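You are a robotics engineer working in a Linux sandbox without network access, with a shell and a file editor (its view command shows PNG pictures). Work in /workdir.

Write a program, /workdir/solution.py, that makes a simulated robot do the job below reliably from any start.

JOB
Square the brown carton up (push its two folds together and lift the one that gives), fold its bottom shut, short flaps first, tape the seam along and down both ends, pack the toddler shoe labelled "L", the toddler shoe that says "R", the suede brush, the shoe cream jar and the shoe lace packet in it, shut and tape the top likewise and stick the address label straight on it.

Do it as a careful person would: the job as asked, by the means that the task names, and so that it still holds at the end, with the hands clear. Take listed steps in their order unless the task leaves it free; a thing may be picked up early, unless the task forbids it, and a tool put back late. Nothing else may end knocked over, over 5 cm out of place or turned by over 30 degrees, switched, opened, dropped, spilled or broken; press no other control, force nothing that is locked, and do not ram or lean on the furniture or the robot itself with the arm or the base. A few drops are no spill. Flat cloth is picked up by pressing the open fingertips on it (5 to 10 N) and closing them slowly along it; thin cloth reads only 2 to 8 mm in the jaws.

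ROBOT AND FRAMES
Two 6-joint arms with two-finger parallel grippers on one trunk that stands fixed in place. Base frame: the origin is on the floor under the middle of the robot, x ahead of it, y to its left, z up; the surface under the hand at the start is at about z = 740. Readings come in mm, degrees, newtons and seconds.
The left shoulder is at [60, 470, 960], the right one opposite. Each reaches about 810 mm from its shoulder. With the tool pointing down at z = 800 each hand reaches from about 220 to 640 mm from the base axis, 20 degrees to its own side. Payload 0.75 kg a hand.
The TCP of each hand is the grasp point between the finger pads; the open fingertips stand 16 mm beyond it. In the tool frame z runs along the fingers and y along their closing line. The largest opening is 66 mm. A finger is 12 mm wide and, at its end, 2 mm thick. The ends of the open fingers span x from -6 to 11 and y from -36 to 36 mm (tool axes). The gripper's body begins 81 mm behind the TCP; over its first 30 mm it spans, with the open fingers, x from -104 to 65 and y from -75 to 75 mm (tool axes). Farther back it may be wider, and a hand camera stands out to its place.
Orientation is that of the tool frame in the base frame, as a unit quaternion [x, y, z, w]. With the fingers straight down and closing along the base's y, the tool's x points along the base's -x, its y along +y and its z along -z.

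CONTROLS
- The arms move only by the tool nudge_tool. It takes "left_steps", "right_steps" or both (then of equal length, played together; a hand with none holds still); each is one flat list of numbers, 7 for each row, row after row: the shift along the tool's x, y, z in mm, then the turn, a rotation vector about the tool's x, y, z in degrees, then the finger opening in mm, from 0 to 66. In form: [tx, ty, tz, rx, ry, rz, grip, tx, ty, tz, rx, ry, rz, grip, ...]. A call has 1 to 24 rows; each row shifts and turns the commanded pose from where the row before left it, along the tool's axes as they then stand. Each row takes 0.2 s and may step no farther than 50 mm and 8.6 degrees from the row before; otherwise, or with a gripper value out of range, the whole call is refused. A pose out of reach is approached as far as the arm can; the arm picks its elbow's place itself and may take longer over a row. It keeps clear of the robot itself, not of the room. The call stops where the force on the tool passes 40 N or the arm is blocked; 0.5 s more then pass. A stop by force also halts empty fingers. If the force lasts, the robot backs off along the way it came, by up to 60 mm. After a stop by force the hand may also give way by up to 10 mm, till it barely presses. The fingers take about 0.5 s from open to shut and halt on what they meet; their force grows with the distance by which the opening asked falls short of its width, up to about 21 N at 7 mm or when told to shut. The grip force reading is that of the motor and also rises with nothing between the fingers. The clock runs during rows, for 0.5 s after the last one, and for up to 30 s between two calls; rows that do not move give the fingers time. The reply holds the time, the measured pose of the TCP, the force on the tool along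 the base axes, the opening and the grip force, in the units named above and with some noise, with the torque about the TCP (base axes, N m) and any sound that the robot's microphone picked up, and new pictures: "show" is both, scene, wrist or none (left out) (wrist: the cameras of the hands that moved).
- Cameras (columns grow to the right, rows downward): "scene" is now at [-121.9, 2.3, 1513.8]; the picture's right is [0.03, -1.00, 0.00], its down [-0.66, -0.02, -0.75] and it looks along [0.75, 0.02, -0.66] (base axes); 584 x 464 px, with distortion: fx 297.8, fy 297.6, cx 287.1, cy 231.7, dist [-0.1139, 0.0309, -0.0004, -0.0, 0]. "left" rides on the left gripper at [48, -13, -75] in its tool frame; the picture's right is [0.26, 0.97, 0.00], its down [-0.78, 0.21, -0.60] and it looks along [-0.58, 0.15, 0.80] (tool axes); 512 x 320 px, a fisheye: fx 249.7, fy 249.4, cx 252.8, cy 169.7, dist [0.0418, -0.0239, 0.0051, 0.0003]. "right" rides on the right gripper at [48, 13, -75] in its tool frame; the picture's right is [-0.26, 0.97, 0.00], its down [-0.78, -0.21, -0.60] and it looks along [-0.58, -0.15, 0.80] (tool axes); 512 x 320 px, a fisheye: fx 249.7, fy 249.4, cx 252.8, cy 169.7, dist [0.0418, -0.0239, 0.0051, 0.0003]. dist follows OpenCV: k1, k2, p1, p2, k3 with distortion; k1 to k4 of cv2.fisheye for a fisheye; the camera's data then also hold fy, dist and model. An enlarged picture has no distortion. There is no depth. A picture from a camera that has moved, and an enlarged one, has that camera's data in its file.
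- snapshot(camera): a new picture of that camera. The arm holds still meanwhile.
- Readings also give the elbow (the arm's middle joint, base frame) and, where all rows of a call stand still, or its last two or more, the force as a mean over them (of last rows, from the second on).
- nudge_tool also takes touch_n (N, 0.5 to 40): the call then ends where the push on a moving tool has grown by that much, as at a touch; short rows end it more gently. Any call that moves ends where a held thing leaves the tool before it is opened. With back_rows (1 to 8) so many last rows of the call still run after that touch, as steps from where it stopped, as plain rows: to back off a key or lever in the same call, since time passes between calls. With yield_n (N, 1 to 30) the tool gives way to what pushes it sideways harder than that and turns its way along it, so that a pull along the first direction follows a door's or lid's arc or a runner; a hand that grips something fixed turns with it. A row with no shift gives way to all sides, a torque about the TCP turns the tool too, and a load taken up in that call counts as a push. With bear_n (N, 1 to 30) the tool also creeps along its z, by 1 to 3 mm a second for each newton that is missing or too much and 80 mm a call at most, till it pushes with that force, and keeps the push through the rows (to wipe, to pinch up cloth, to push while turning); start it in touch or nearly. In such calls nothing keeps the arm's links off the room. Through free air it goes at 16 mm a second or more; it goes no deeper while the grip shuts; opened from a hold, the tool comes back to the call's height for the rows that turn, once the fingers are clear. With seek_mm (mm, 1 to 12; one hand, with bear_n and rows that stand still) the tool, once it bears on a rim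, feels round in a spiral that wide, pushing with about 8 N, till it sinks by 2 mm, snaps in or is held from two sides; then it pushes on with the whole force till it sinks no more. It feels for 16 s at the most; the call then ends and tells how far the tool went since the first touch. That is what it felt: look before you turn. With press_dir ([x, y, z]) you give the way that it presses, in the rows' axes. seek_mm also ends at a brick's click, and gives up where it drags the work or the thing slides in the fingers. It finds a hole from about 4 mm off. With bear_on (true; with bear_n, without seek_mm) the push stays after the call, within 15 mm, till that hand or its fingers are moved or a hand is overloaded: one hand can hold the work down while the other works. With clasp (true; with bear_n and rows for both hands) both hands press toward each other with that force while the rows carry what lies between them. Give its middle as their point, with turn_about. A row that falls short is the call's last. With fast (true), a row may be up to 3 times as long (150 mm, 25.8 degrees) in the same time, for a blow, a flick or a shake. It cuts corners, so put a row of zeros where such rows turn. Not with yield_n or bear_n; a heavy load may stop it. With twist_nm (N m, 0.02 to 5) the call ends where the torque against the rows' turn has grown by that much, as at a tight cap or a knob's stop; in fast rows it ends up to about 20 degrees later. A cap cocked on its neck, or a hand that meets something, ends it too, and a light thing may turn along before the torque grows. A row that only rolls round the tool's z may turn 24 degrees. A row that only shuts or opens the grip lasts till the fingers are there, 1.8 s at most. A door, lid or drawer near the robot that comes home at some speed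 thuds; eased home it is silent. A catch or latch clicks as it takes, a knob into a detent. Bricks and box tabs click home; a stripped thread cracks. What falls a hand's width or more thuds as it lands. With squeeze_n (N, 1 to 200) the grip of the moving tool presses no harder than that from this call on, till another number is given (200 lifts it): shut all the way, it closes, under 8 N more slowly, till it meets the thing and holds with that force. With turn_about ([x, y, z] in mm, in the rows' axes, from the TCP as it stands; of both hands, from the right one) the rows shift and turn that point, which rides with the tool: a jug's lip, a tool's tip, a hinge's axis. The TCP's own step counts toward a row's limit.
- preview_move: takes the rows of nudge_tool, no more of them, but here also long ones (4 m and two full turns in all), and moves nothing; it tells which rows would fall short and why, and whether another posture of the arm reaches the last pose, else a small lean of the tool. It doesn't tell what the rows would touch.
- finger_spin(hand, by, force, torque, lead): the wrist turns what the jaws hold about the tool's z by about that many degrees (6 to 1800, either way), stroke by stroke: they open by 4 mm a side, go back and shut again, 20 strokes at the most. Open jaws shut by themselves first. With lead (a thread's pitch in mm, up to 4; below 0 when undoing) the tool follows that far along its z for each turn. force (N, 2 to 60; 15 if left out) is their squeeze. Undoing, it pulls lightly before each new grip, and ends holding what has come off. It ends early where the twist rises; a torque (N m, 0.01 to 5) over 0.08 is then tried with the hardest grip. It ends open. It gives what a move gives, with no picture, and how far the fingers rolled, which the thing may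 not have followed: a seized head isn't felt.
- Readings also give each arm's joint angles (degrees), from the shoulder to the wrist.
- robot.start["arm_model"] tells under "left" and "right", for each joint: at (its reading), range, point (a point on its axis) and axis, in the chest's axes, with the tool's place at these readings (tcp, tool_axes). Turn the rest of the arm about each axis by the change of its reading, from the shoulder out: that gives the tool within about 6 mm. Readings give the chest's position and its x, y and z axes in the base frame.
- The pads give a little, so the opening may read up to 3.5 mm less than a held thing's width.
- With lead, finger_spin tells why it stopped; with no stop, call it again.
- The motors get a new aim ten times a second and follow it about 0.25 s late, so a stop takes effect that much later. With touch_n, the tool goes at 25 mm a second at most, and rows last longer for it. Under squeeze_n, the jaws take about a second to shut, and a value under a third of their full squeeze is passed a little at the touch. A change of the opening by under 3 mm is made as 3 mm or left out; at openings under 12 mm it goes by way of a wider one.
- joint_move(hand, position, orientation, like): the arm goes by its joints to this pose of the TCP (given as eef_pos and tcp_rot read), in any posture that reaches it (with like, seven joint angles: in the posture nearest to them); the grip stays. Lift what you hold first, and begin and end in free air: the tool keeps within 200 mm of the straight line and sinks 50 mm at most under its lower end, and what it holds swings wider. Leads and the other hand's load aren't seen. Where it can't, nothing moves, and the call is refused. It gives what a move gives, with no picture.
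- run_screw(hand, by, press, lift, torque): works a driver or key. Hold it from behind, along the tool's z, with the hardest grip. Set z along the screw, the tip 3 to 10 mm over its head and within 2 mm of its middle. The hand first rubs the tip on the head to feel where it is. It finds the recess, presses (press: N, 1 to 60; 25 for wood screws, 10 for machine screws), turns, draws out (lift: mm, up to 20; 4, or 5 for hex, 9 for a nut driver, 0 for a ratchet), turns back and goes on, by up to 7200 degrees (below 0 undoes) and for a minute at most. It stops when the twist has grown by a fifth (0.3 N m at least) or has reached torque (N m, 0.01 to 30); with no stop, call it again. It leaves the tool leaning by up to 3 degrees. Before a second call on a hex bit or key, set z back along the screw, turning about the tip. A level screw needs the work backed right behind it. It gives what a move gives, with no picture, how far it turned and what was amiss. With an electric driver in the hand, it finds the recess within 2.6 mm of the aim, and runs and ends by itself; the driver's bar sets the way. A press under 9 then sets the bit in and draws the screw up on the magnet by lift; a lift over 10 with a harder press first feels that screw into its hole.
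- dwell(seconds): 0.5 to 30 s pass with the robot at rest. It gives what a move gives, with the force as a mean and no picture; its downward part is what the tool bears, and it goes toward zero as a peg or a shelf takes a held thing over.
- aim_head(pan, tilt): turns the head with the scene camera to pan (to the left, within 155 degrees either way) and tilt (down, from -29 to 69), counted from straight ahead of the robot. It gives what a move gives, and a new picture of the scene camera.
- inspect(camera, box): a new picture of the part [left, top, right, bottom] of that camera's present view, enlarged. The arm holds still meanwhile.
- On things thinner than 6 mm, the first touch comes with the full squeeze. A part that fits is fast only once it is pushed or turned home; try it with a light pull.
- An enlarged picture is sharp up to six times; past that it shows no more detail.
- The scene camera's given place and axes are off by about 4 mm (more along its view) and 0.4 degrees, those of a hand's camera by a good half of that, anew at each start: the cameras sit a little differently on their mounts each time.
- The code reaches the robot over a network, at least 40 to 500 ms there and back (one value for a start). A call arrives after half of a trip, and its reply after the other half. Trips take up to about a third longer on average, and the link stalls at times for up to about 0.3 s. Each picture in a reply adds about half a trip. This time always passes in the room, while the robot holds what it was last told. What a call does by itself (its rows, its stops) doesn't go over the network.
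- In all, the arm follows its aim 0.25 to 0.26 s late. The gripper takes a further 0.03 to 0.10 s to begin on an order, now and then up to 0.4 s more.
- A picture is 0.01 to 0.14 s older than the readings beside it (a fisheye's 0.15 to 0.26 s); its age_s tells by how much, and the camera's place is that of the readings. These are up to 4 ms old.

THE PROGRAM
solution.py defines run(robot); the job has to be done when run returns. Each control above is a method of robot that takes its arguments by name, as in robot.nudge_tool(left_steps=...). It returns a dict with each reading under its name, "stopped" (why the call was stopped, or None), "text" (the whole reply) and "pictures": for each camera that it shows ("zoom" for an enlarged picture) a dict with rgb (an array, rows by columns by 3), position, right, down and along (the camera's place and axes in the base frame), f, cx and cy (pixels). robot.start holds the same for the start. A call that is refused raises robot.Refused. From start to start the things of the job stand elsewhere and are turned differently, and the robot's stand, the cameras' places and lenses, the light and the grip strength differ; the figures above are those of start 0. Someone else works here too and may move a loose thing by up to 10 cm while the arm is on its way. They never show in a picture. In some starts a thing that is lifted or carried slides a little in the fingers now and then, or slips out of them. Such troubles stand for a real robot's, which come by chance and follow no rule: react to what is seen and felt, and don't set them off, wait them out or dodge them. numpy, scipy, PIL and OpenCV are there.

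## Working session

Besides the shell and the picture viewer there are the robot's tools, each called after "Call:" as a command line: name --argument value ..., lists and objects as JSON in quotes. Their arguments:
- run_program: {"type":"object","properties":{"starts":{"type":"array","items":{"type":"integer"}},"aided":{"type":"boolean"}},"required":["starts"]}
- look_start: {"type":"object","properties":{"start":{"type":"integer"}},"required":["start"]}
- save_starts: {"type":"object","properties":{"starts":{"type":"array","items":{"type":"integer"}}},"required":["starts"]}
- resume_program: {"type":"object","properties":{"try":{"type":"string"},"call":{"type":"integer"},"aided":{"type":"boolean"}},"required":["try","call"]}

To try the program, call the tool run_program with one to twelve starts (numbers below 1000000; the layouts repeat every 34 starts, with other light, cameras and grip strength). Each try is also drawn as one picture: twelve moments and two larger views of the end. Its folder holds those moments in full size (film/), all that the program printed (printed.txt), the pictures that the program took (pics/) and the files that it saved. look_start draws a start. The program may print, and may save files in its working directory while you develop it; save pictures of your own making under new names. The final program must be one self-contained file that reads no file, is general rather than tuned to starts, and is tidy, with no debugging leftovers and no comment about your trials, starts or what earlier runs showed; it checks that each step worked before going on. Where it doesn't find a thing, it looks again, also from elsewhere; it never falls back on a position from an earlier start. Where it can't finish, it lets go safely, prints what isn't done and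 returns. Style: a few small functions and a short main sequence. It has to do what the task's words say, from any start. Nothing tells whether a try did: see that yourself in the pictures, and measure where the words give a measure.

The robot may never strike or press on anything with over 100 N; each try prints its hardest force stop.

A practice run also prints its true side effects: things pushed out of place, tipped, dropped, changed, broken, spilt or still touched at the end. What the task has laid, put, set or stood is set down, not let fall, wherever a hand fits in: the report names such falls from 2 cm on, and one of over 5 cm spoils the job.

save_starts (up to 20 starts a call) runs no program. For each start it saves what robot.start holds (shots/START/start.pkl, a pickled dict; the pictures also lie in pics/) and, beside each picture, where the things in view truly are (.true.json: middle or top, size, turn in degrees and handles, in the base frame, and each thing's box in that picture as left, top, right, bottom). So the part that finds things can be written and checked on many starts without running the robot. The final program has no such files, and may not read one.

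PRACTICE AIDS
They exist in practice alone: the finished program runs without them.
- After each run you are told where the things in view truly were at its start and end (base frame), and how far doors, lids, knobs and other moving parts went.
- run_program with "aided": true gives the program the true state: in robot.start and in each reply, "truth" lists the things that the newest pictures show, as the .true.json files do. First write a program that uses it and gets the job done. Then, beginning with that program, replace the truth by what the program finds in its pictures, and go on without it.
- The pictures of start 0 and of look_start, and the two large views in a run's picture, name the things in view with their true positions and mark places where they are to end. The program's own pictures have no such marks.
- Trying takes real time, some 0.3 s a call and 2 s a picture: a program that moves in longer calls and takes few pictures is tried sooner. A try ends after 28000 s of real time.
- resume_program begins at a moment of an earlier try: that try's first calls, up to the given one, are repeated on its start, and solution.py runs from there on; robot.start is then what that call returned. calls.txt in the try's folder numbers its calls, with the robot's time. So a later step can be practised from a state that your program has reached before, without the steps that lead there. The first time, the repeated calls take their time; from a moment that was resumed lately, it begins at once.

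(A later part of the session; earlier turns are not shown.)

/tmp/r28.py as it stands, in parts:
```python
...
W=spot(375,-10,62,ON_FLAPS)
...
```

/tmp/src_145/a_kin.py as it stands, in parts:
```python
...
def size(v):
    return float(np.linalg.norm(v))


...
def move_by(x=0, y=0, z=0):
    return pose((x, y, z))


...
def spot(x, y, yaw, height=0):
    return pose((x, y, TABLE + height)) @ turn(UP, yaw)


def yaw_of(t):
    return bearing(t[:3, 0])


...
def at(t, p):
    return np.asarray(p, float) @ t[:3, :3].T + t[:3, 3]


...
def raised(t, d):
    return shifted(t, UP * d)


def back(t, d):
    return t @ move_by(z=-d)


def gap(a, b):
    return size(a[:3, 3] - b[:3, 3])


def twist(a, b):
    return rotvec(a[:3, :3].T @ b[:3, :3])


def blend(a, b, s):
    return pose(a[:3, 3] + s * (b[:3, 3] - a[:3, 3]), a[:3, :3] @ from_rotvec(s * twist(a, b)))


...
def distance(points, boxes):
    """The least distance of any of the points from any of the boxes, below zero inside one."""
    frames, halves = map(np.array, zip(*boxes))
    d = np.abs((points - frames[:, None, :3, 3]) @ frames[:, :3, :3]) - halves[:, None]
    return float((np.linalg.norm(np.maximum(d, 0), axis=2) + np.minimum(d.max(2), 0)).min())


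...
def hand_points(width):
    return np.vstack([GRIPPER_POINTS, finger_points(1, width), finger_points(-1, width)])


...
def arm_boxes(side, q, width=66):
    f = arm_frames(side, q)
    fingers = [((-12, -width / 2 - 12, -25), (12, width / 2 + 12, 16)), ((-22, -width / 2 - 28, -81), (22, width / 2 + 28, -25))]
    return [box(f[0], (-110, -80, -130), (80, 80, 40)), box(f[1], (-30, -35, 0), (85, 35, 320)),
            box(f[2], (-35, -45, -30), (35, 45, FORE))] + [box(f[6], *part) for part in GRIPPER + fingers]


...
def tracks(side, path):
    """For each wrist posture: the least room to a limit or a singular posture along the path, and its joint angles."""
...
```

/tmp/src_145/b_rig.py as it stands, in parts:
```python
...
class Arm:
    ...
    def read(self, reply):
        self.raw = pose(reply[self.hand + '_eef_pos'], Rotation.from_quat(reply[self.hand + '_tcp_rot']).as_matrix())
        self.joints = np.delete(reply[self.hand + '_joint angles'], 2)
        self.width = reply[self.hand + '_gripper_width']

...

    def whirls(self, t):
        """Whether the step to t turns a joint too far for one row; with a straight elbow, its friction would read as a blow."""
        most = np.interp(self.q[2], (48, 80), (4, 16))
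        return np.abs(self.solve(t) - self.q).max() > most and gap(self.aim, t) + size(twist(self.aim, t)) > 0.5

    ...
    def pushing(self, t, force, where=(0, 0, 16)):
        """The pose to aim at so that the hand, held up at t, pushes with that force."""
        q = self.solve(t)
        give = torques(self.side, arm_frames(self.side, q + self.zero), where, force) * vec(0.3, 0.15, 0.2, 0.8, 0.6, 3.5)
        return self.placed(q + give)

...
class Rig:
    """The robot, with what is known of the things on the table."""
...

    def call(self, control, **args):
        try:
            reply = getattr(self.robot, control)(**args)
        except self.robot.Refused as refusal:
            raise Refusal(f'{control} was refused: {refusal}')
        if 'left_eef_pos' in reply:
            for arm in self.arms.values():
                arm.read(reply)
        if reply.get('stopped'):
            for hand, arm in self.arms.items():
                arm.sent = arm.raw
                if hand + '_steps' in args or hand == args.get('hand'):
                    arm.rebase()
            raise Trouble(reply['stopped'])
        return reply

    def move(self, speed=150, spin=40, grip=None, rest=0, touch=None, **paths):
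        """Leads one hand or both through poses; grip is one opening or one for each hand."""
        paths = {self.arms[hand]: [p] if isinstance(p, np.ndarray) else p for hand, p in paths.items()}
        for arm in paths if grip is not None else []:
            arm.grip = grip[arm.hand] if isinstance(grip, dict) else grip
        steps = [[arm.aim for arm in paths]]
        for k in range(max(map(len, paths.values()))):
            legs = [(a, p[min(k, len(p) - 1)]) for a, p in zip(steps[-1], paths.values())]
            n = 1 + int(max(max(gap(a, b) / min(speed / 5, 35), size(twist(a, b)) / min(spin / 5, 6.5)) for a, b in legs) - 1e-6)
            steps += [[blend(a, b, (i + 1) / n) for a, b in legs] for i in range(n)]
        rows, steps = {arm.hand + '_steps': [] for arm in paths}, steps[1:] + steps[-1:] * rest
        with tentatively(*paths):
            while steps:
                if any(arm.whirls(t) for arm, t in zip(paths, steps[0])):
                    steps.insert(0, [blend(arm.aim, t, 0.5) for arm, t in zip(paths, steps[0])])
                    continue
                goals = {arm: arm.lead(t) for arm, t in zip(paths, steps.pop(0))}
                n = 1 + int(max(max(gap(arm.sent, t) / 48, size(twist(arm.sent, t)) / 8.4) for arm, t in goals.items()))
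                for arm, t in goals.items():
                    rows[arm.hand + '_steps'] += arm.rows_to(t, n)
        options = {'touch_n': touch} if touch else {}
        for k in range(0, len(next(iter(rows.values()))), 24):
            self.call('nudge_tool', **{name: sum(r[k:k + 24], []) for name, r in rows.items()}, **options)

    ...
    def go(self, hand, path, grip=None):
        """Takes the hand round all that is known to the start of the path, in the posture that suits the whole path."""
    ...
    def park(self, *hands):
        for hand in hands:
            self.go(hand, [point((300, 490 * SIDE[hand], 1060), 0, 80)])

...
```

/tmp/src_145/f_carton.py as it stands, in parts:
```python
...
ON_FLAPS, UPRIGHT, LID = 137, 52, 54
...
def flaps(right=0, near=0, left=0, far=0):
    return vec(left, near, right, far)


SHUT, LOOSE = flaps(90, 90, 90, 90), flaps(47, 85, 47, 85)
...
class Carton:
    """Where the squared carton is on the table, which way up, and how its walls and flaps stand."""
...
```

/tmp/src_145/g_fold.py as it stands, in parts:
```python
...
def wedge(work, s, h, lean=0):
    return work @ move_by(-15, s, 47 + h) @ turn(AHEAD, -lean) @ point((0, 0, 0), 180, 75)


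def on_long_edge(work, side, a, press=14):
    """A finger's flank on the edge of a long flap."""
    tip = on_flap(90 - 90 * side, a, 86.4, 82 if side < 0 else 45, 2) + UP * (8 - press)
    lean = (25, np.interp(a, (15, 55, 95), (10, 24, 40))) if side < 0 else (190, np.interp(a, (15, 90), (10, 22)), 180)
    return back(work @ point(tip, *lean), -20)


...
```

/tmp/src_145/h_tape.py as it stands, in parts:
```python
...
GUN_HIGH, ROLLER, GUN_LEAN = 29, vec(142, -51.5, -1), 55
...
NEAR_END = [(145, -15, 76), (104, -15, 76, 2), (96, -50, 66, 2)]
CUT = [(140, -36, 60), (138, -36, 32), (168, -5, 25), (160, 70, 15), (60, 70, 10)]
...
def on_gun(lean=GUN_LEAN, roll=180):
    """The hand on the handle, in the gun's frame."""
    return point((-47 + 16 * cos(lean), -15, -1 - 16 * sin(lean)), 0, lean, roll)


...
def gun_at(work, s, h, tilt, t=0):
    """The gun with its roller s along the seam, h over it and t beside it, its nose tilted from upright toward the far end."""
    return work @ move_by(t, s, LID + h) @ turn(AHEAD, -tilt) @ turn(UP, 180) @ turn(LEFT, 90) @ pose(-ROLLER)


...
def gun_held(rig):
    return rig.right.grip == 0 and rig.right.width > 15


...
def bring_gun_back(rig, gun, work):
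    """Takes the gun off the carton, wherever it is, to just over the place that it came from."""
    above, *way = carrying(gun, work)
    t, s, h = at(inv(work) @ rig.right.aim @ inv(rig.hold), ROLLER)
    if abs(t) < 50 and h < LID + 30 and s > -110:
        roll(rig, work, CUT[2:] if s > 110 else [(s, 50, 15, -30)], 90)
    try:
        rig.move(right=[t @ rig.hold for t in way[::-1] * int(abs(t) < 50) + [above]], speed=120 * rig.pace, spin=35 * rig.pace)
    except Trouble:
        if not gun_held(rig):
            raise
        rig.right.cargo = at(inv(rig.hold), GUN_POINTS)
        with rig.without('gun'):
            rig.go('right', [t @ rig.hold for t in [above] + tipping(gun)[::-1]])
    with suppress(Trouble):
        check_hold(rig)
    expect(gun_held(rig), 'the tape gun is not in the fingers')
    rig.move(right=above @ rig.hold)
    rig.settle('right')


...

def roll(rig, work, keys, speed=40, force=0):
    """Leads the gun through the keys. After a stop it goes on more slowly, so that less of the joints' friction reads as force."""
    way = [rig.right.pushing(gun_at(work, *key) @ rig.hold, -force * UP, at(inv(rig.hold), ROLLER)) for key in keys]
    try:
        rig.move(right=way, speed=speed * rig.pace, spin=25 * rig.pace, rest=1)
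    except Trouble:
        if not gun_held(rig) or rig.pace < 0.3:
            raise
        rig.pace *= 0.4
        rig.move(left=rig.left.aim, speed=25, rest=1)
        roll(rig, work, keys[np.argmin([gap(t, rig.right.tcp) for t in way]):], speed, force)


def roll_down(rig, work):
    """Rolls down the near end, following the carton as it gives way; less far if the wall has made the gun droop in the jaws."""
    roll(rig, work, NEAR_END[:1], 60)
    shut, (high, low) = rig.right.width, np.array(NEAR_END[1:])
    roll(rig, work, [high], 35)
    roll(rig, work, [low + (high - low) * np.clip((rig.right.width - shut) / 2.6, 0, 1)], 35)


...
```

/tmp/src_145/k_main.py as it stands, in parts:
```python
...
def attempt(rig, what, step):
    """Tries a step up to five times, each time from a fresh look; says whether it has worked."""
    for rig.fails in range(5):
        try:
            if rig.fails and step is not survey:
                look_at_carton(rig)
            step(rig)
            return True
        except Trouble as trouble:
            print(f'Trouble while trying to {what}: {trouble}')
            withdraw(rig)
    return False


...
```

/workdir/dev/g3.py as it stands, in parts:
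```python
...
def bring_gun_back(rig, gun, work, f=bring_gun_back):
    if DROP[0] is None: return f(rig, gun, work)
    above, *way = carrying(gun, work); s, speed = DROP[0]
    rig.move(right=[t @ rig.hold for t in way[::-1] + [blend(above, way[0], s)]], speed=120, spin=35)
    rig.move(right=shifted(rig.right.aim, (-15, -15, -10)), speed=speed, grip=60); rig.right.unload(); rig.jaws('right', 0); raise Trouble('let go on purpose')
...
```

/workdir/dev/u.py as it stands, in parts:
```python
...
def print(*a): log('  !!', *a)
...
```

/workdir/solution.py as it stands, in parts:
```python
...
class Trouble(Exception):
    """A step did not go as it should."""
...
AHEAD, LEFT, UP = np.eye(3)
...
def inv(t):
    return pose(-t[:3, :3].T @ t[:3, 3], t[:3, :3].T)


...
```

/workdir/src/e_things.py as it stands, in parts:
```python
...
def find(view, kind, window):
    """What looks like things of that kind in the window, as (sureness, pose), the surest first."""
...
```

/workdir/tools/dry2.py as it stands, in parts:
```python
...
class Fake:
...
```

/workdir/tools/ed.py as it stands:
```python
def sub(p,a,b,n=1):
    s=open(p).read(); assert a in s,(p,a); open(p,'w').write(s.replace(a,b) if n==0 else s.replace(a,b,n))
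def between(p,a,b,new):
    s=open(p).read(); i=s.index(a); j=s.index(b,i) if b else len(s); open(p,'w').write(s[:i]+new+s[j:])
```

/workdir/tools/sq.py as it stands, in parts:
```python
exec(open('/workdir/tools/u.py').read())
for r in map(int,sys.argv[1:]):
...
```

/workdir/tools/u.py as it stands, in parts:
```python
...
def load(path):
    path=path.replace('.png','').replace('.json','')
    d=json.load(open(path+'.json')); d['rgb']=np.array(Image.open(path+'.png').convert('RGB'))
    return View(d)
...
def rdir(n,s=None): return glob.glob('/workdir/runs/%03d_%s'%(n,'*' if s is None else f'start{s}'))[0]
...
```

View /workdir/v/b.png

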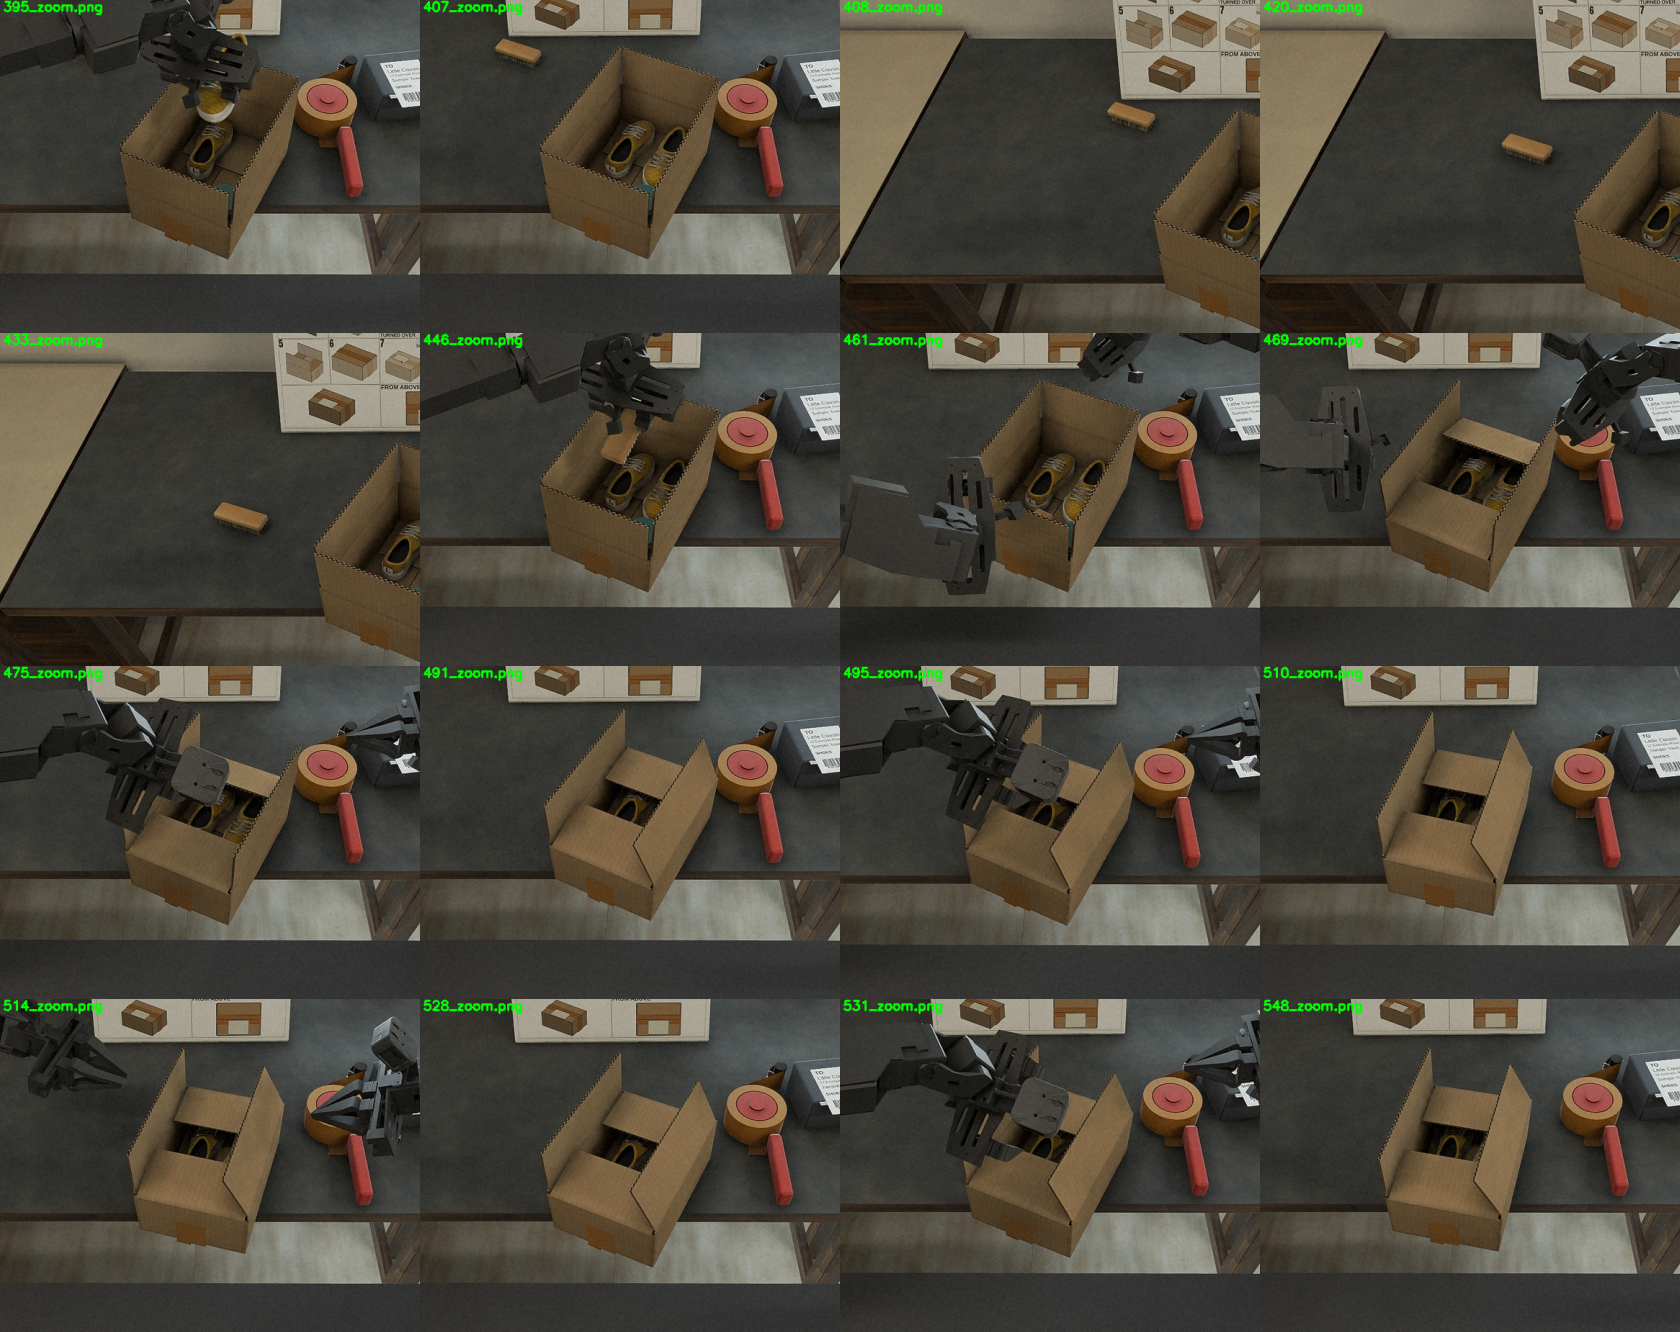

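View /workdir/runs/145_start6817/film.png

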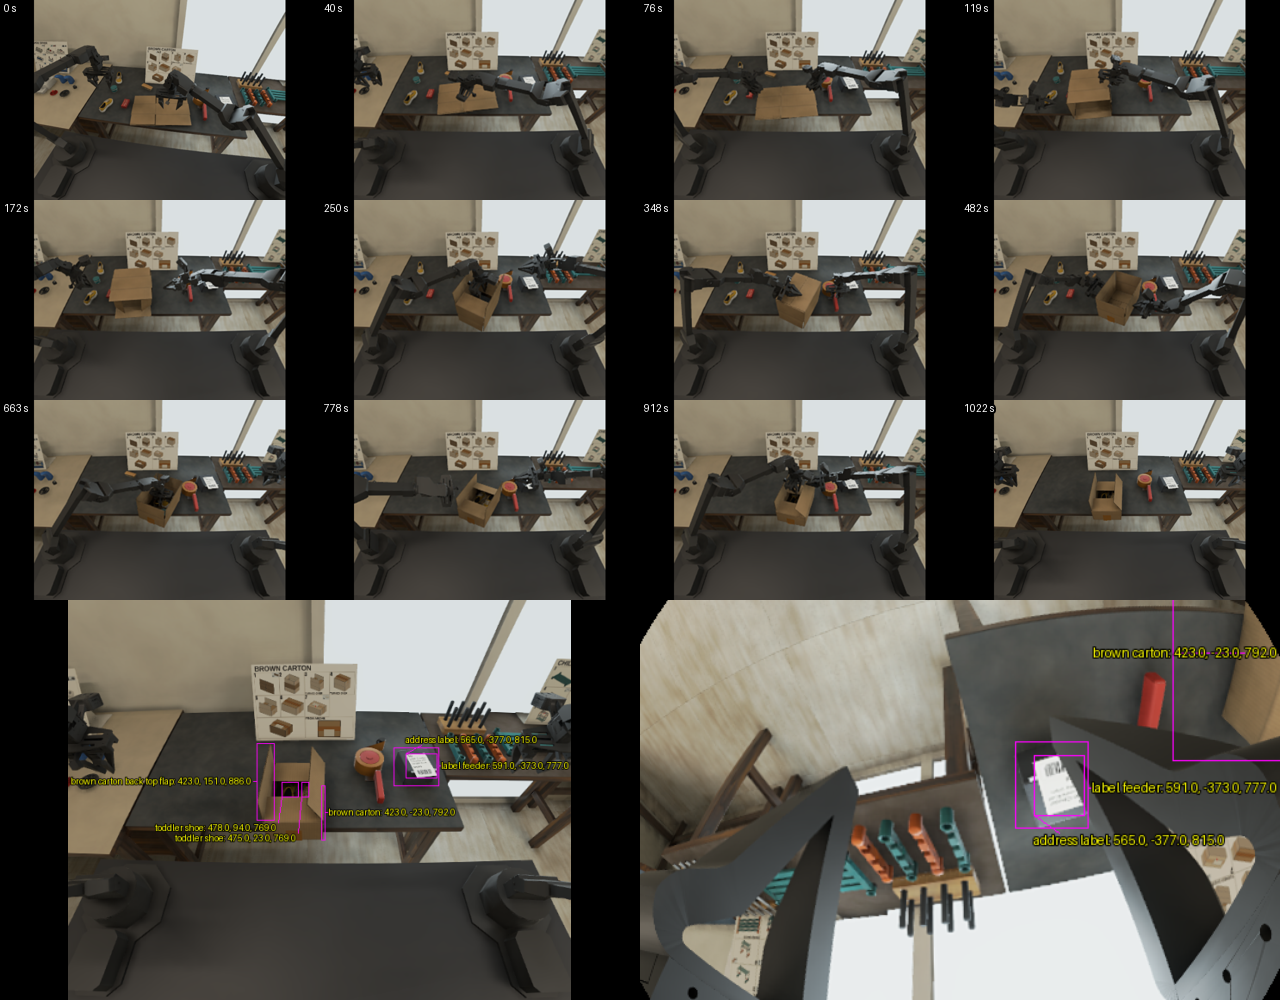

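```bash
cd /workdir && ls runs/145_start6817; cat > /tmp/v7.py <<'E'
exec(open('/workdir/tools/u.py').read())
d=rdir(145,6817)
for n in ('469_zoom','491_zoom','528_zoom'):
    v=load(d+'/pics/'+n); v.pose=v.given
    c=Carton(spot(410,50,62), move_by(z=UPRIGHT), flaps(near=68,far=75), SHUT).find(v,120); W=c.frame
    print(n,W[:3,3],round(yaw_of(W)),round(c.agreement,2))
    way=[wedge(W, 90, 150, 30), wedge(W, 10, 60, 14), wedge(W, 0, 15)]
    edge = lambda a, press=14: on_long_edge(W, -1, a, press)
    tr=tracks(-1,[raised(back(edge(0), 90), 50), edge(0, -15)] + [edge(a) for a in (0,10,20,30,45)])
    qr=max(tr,key=lambda t:t[0])[1][-1]
    keys=[wedge(W,0,-34)]+way[::-1]; P=[keys[0]]
    for a,b in zip(keys,keys[1:]):
        k=1+int(max(gap(a,b)/30,size(twist(a,b))/6.5)); P+=[blend(a,b,(i+1)/k) for i in range(k)]
    for spare,t in tracks(1,P):
        print(' spare',round(spare,1))
        if spare>-5:
            for q,p in zip(t,P): print('  ',q.round(),round(distance(at(p,hand_points(20)),arm_boxes(-1,qr,0))))
E
python3 /tmp/v7.py; grep -n "def tracks" -A16 src/a_kin.py
```

```text
calls.txt
film
film.png
pics
printed.txt
solution.py
469_zoom [389.  -17.3 792. ] 62 0.83
 spare 10.6
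   [ 52.  54.  50.  14.  70. -70.] -1
   [ 52.  53.  48.  14.  73. -69.] 22
   [ 52.  51.  46.  14.  77. -68.] 35
   [ 53.  45.  54.  12.  70. -68.] 46
   [ 54.  40.  61.  10.  64. -68.] 54
   [ 55.  36.  68.   8.  58. -68.] 59
   [ 57.  30.  75.   6.  54. -66.] 77
   [ 58.  24.  81.   4.  50. -64.] 98
   [ 60.  19.  86.   1.  47. -62.] 117
   [ 62.  14.  91.  -2.  45. -58.] 138
   [ 64.  10.  95.  -6.  43. -54.] 160
 spare -11.4
491_zoom [397.6 -23.5 792. ] 61 0.71
 spare 2.9
   [ 52.  58.  43.  14.  74. -70.] -1
   [ 52.  56.  41.  14.  77. -69.] 22
   [ 52.  55.  38.  14.  81. -68.] 35
   [ 53.  48.  49.  12.  73. -69.] 46
   [ 54.  43.  57.  11.  66. -69.] 54
   [ 55.  38.  63.   9.  60. -69.] 59
   [ 56.  32.  71.   7.  55. -68.] 77
   [ 57.  26.  78.   5.  51. -66.] 98
   [ 59.  21.  83.   2.  48. -64.] 117
   [ 61.  16.  88.  -1.  45. -61.] 138
   [ 63.  11.  93.  -5.  43. -58.] 160
 spare -9.6
528_zoom [391.   -8.9 792. ] 63 0.71
 spare 14.2
   [ 52.  53.  53.  15.  69. -70.] -1
   [ 52.  51.  51.  14.  72. -69.] 22
   [ 52.  50.  49.  14.  75. -68.] 35
   [ 53.  44.  57.  12.  69. -68.] 46
   [ 54.  39.  64.  10.  63. -68.] 54
   [ 55.  34.  70.   8.  57. -67.] 59
   [ 56.  29.  77.   6.  53. -66.] 77
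   [ 58.  23.  83.   4.  49. -64.] 98
   [ 59.  18.  88.   1.  46. -61.] 117
   [ 61.  14.  92.  -3.  44. -57.] 138
   [ 64.   9.  96.  -7.  42. -53.] 160
 spare -12.0
237:def tracks(side, path):
238-    """For each wrist posture: the least room to a limit or a singular posture along the path, and its joint angles."""
239-    choices = [postures(side, t) for t in path]
240-    found = []
241-    for track in np.unwrap(choices, axis=0, period=360).transpose(1, 0, 2) if all(choices) else []:
242-        jump = np.abs(np.diff(track, axis=0, prepend=track[:1])).max()
243-        found.append((min(joint_room(track), track[:, 2].min() - 35, np.abs(track[:, 4]).min() - 5, 90 - jump), track))
244-    return found
245-
246-
247-def room(side, path):
248-    return max((r for r, _ in tracks(side, path)), default=-99)
```

```bash
cd /workdir/src && cat > /tmp/e4.py <<'E'
exec(open('/workdir/tools/ed.py').read())
sub('b_rig.py',"def whirls(self, t):","def whirls(self, t, pace):")
sub('b_rig.py',"most = np.interp(self.q[2], (48, 80), (4, 16))","most = pace * np.interp(self.q[2], (48, 80), (4, 16))")
sub('b_rig.py',"any(arm.whirls(t) for","any(arm.whirls(t, self.pace) for")
sub('b_rig.py',"""    def call(self, control, **args):
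""","""    def call(self, control, **args):
        \"\"\"Works a control. A stop by force slows the moves that follow, so that less of the joints' friction reads as force.\"\"\"
""")
sub('b_rig.py',"""            raise Trouble(reply['stopped'])
""","""            if 'force' in reply['stopped'] and 'touch_n' not in args:
                self.pace = max(0.4 * self.pace, 0.2)
            raise Trouble(reply['stopped'])
""")
sub('b_rig.py',"""        steps = [[arm.aim for arm in paths]]
""","""        speed, spin, steps = speed * self.pace, spin * self.pace, [[arm.aim for arm in paths]]
""")
between('h_tape.py','def roll(rig','def roll_down','''def roll(rig, work, keys, speed=40, force=0):
    """Leads the gun through the keys; after a stop by force, it goes on from there as long as it can go slower."""
    way = [rig.right.pushing(gun_at(work, *key) @ rig.hold, -force * UP, at(inv(rig.hold), ROLLER)) for key in keys]
    pace = rig.pace
    try:
        rig.move(right=way, speed=speed, spin=25, rest=1)
    except Trouble:
        if rig.pace == pace or not gun_held(rig):
            raise
        rig.move(left=rig.left.aim, speed=25, rest=1)
        roll(rig, work, keys[np.argmin([gap(t, rig.right.tcp) for t in way]):], speed, force)


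''')
sub('h_tape.py',"speed=120 * rig.pace, spin=35 * rig.pace)","speed=120, spin=35)")
sub('k_main.py',"""    for rig.fails in range(5):
""","""    rig.pace = 1
    for rig.fails in range(5):
""")
E
python3 /tmp/e4.py; cd ..; python3 tools/mk.py final; grep -n "whirls\|pace" solution.py | cut -c1-150; awk '{ if (length($0)>131) print FILENAME": "FNR": "length($0) }' solution.py; python3 tools/unused.py
cat > /tmp/v8.py <<'E'
exec(open('/workdir/tools/dry2.py').read().split("if __name__")[0])
fake=Fake(pickle.load(open('/workdir/shots/17/start.pkl','rb')),[])
rig=Rig(fake); W=spot(389,-17,62,UPRIGHT); way=[wedge(W, 90, 150, 30), wedge(W, 10, 60, 14), wedge(W, 0, 15),wedge(W,0,-34)]
real=fake.nudge_tool; N=[]
class R:
    Refused=fake.Refused
    def __getattr__(s,n): return getattr(fake,n)
    def nudge_tool(s,**k):
        N.append(len(k.get('left_steps',k.get('right_steps')))//7); r=dict(real(**k))
        if STOP and STOP.pop(0): r['stopped']='the force on the tool passed its limit at 40 N'
        return r
STOP=[]; rig.robot=R(); rig.go('left',way,grip=20)
for p in (1,.4,.2):
    rig.pace=1; rig.move(left=way); rig.pace=p; N.clear(); rig.move(left=way[::-1]); print(p,N)
rig.pace=1; rig.park('left'); rig.hold=on_gun(); rig.go('right',[gun_at(W,*k)@on_gun() for k in NEAR_END+CUT],grip=0); gun_held=lambda r:True
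for s in ([1],[1,0,1],[1,0,1,0,1]):
    rig.pace=1; STOP[:]=s; N.clear()
    try: roll(rig,W,NEAR_END[:2],35); roll(rig,W,CUT[:1],90); print(s,N,rig.pace)
    except Trouble as t: print(s,N,rig.pace,'raised',t)
E
python3 /tmp/v8.py; stat -c '%y %n' runs/145_*/printed.txt | cut -c12-19,36-
```

```text
154:    grid = [np.linspace(a, b, 2 + int(abs(b - a) / step)) for a, b in zip(low, high)]
179:    return np.vstack([np.linspace((6 * x, side * (width / 2 + 2 * y), 16), (22 * x, side * (width / 2 + 28 * y), -65), 6)
294:    def whirls(self, t, pace):
296:        most = pace * np.interp(self.q[2], (48, 80), (4, 16))
329:        forearm = np.linspace(f[2][:3, 3], f[4][:3, 3], 7)
346:    """Joint angles to pass through, in straight lines of joint space, so that the arm keeps clear of the blocks."""
352:        way = np.linspace(a, b, 2 + int(span(a, b) / 25))
381:        self.fails, self.upset, self.pace = 0, False, 1
407:                self.pace = max(0.4 * self.pace, 0.2)
416:        speed, spin, steps = speed * self.pace, spin * self.pace, [[arm.aim for arm in paths]]
424:                if any(arm.whirls(t, self.pace) for arm, t in zip(paths, steps[0])):
458:            self.move(**{hand: [arm.placed(between) for between in np.linspace(arm.joints, q, 24)]})
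508:    way = np.array([arm_frames(side, q)[-1][:3, 3] for q in np.linspace(a, b, 7)])
509:    if np.linalg.norm(way - np.linspace(way[0], way[-1], 7), axis=1).max() < 150 and way[:, 2].min() > way[[0, -1], 2].min() - 30:
652:        view.hide(at(tool, np.vstack([np.linspace(tip, root, 12) for tip, root in ends])))
663:        rows += [(s * 136.9, y, s, 0, 1) for y in np.linspace(-280, -60, 12)]
664:        rows += [(s * x, y, 0, out, outline) for x in np.linspace(60, 120, 5)
666:    rows += [(129.5, y, 1, 0, 2) for y in np.linspace(-40, 110, 8)] + [(-129.5, y, -1, 0, 2) for y in np.linspace(-40, 110, 8)]
1256:    for s in np.linspace(0, 1, 13):
1300:    angles = np.linspace(start - 18, 124, 14)
1595:    pace = rig.pace
1599:        if rig.pace == pace or not gun_held(rig):
1713:    return [start, raised(start, 120), leaning] + [upright @ turn(UP, -a) for a in np.linspace(0, angle, 7)] + down
2362:    rig.pace = 1
1 [15]
0.4 [24, 5]
0.2 [24, 24, 9]
[1] [8, 2, 11, 9] 0.4
[1, 0, 1] [13, 2, 11, 2, 4, 17] 0.2
[1, 0, 1, 0, 1] [13, 2, 11, 2, 4] 0.2 raised the force on the tool passed its limit at 40 N
19:06:59 runs/145_start6811/printed.txt
19:04:49 runs/145_start6812/printed.txt
19:01:38 runs/145_start6813/printed.txt
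19:02:43 runs/145_start6814/printed.txt
19:05:55 runs/145_start6815/printed.txt
19:04:16 runs/145_start6816/printed.txt
19:07:55 runs/145_start6817/printed.txt
19:04:19 runs/145_start6818/printed.txt
19:08:36 runs/145_start6819/printed.txt
19:07:23 runs/145_start6820/printed.txt
```

```bash
cd /workdir && cp solution.py /tmp/final_146.py; rm -rf /tmp/src_146; cp -r src /tmp/src_146; md5sum solution.py
```

```text
9c5ccb7e966a80c543f289c9e214fa54  solution.py
```

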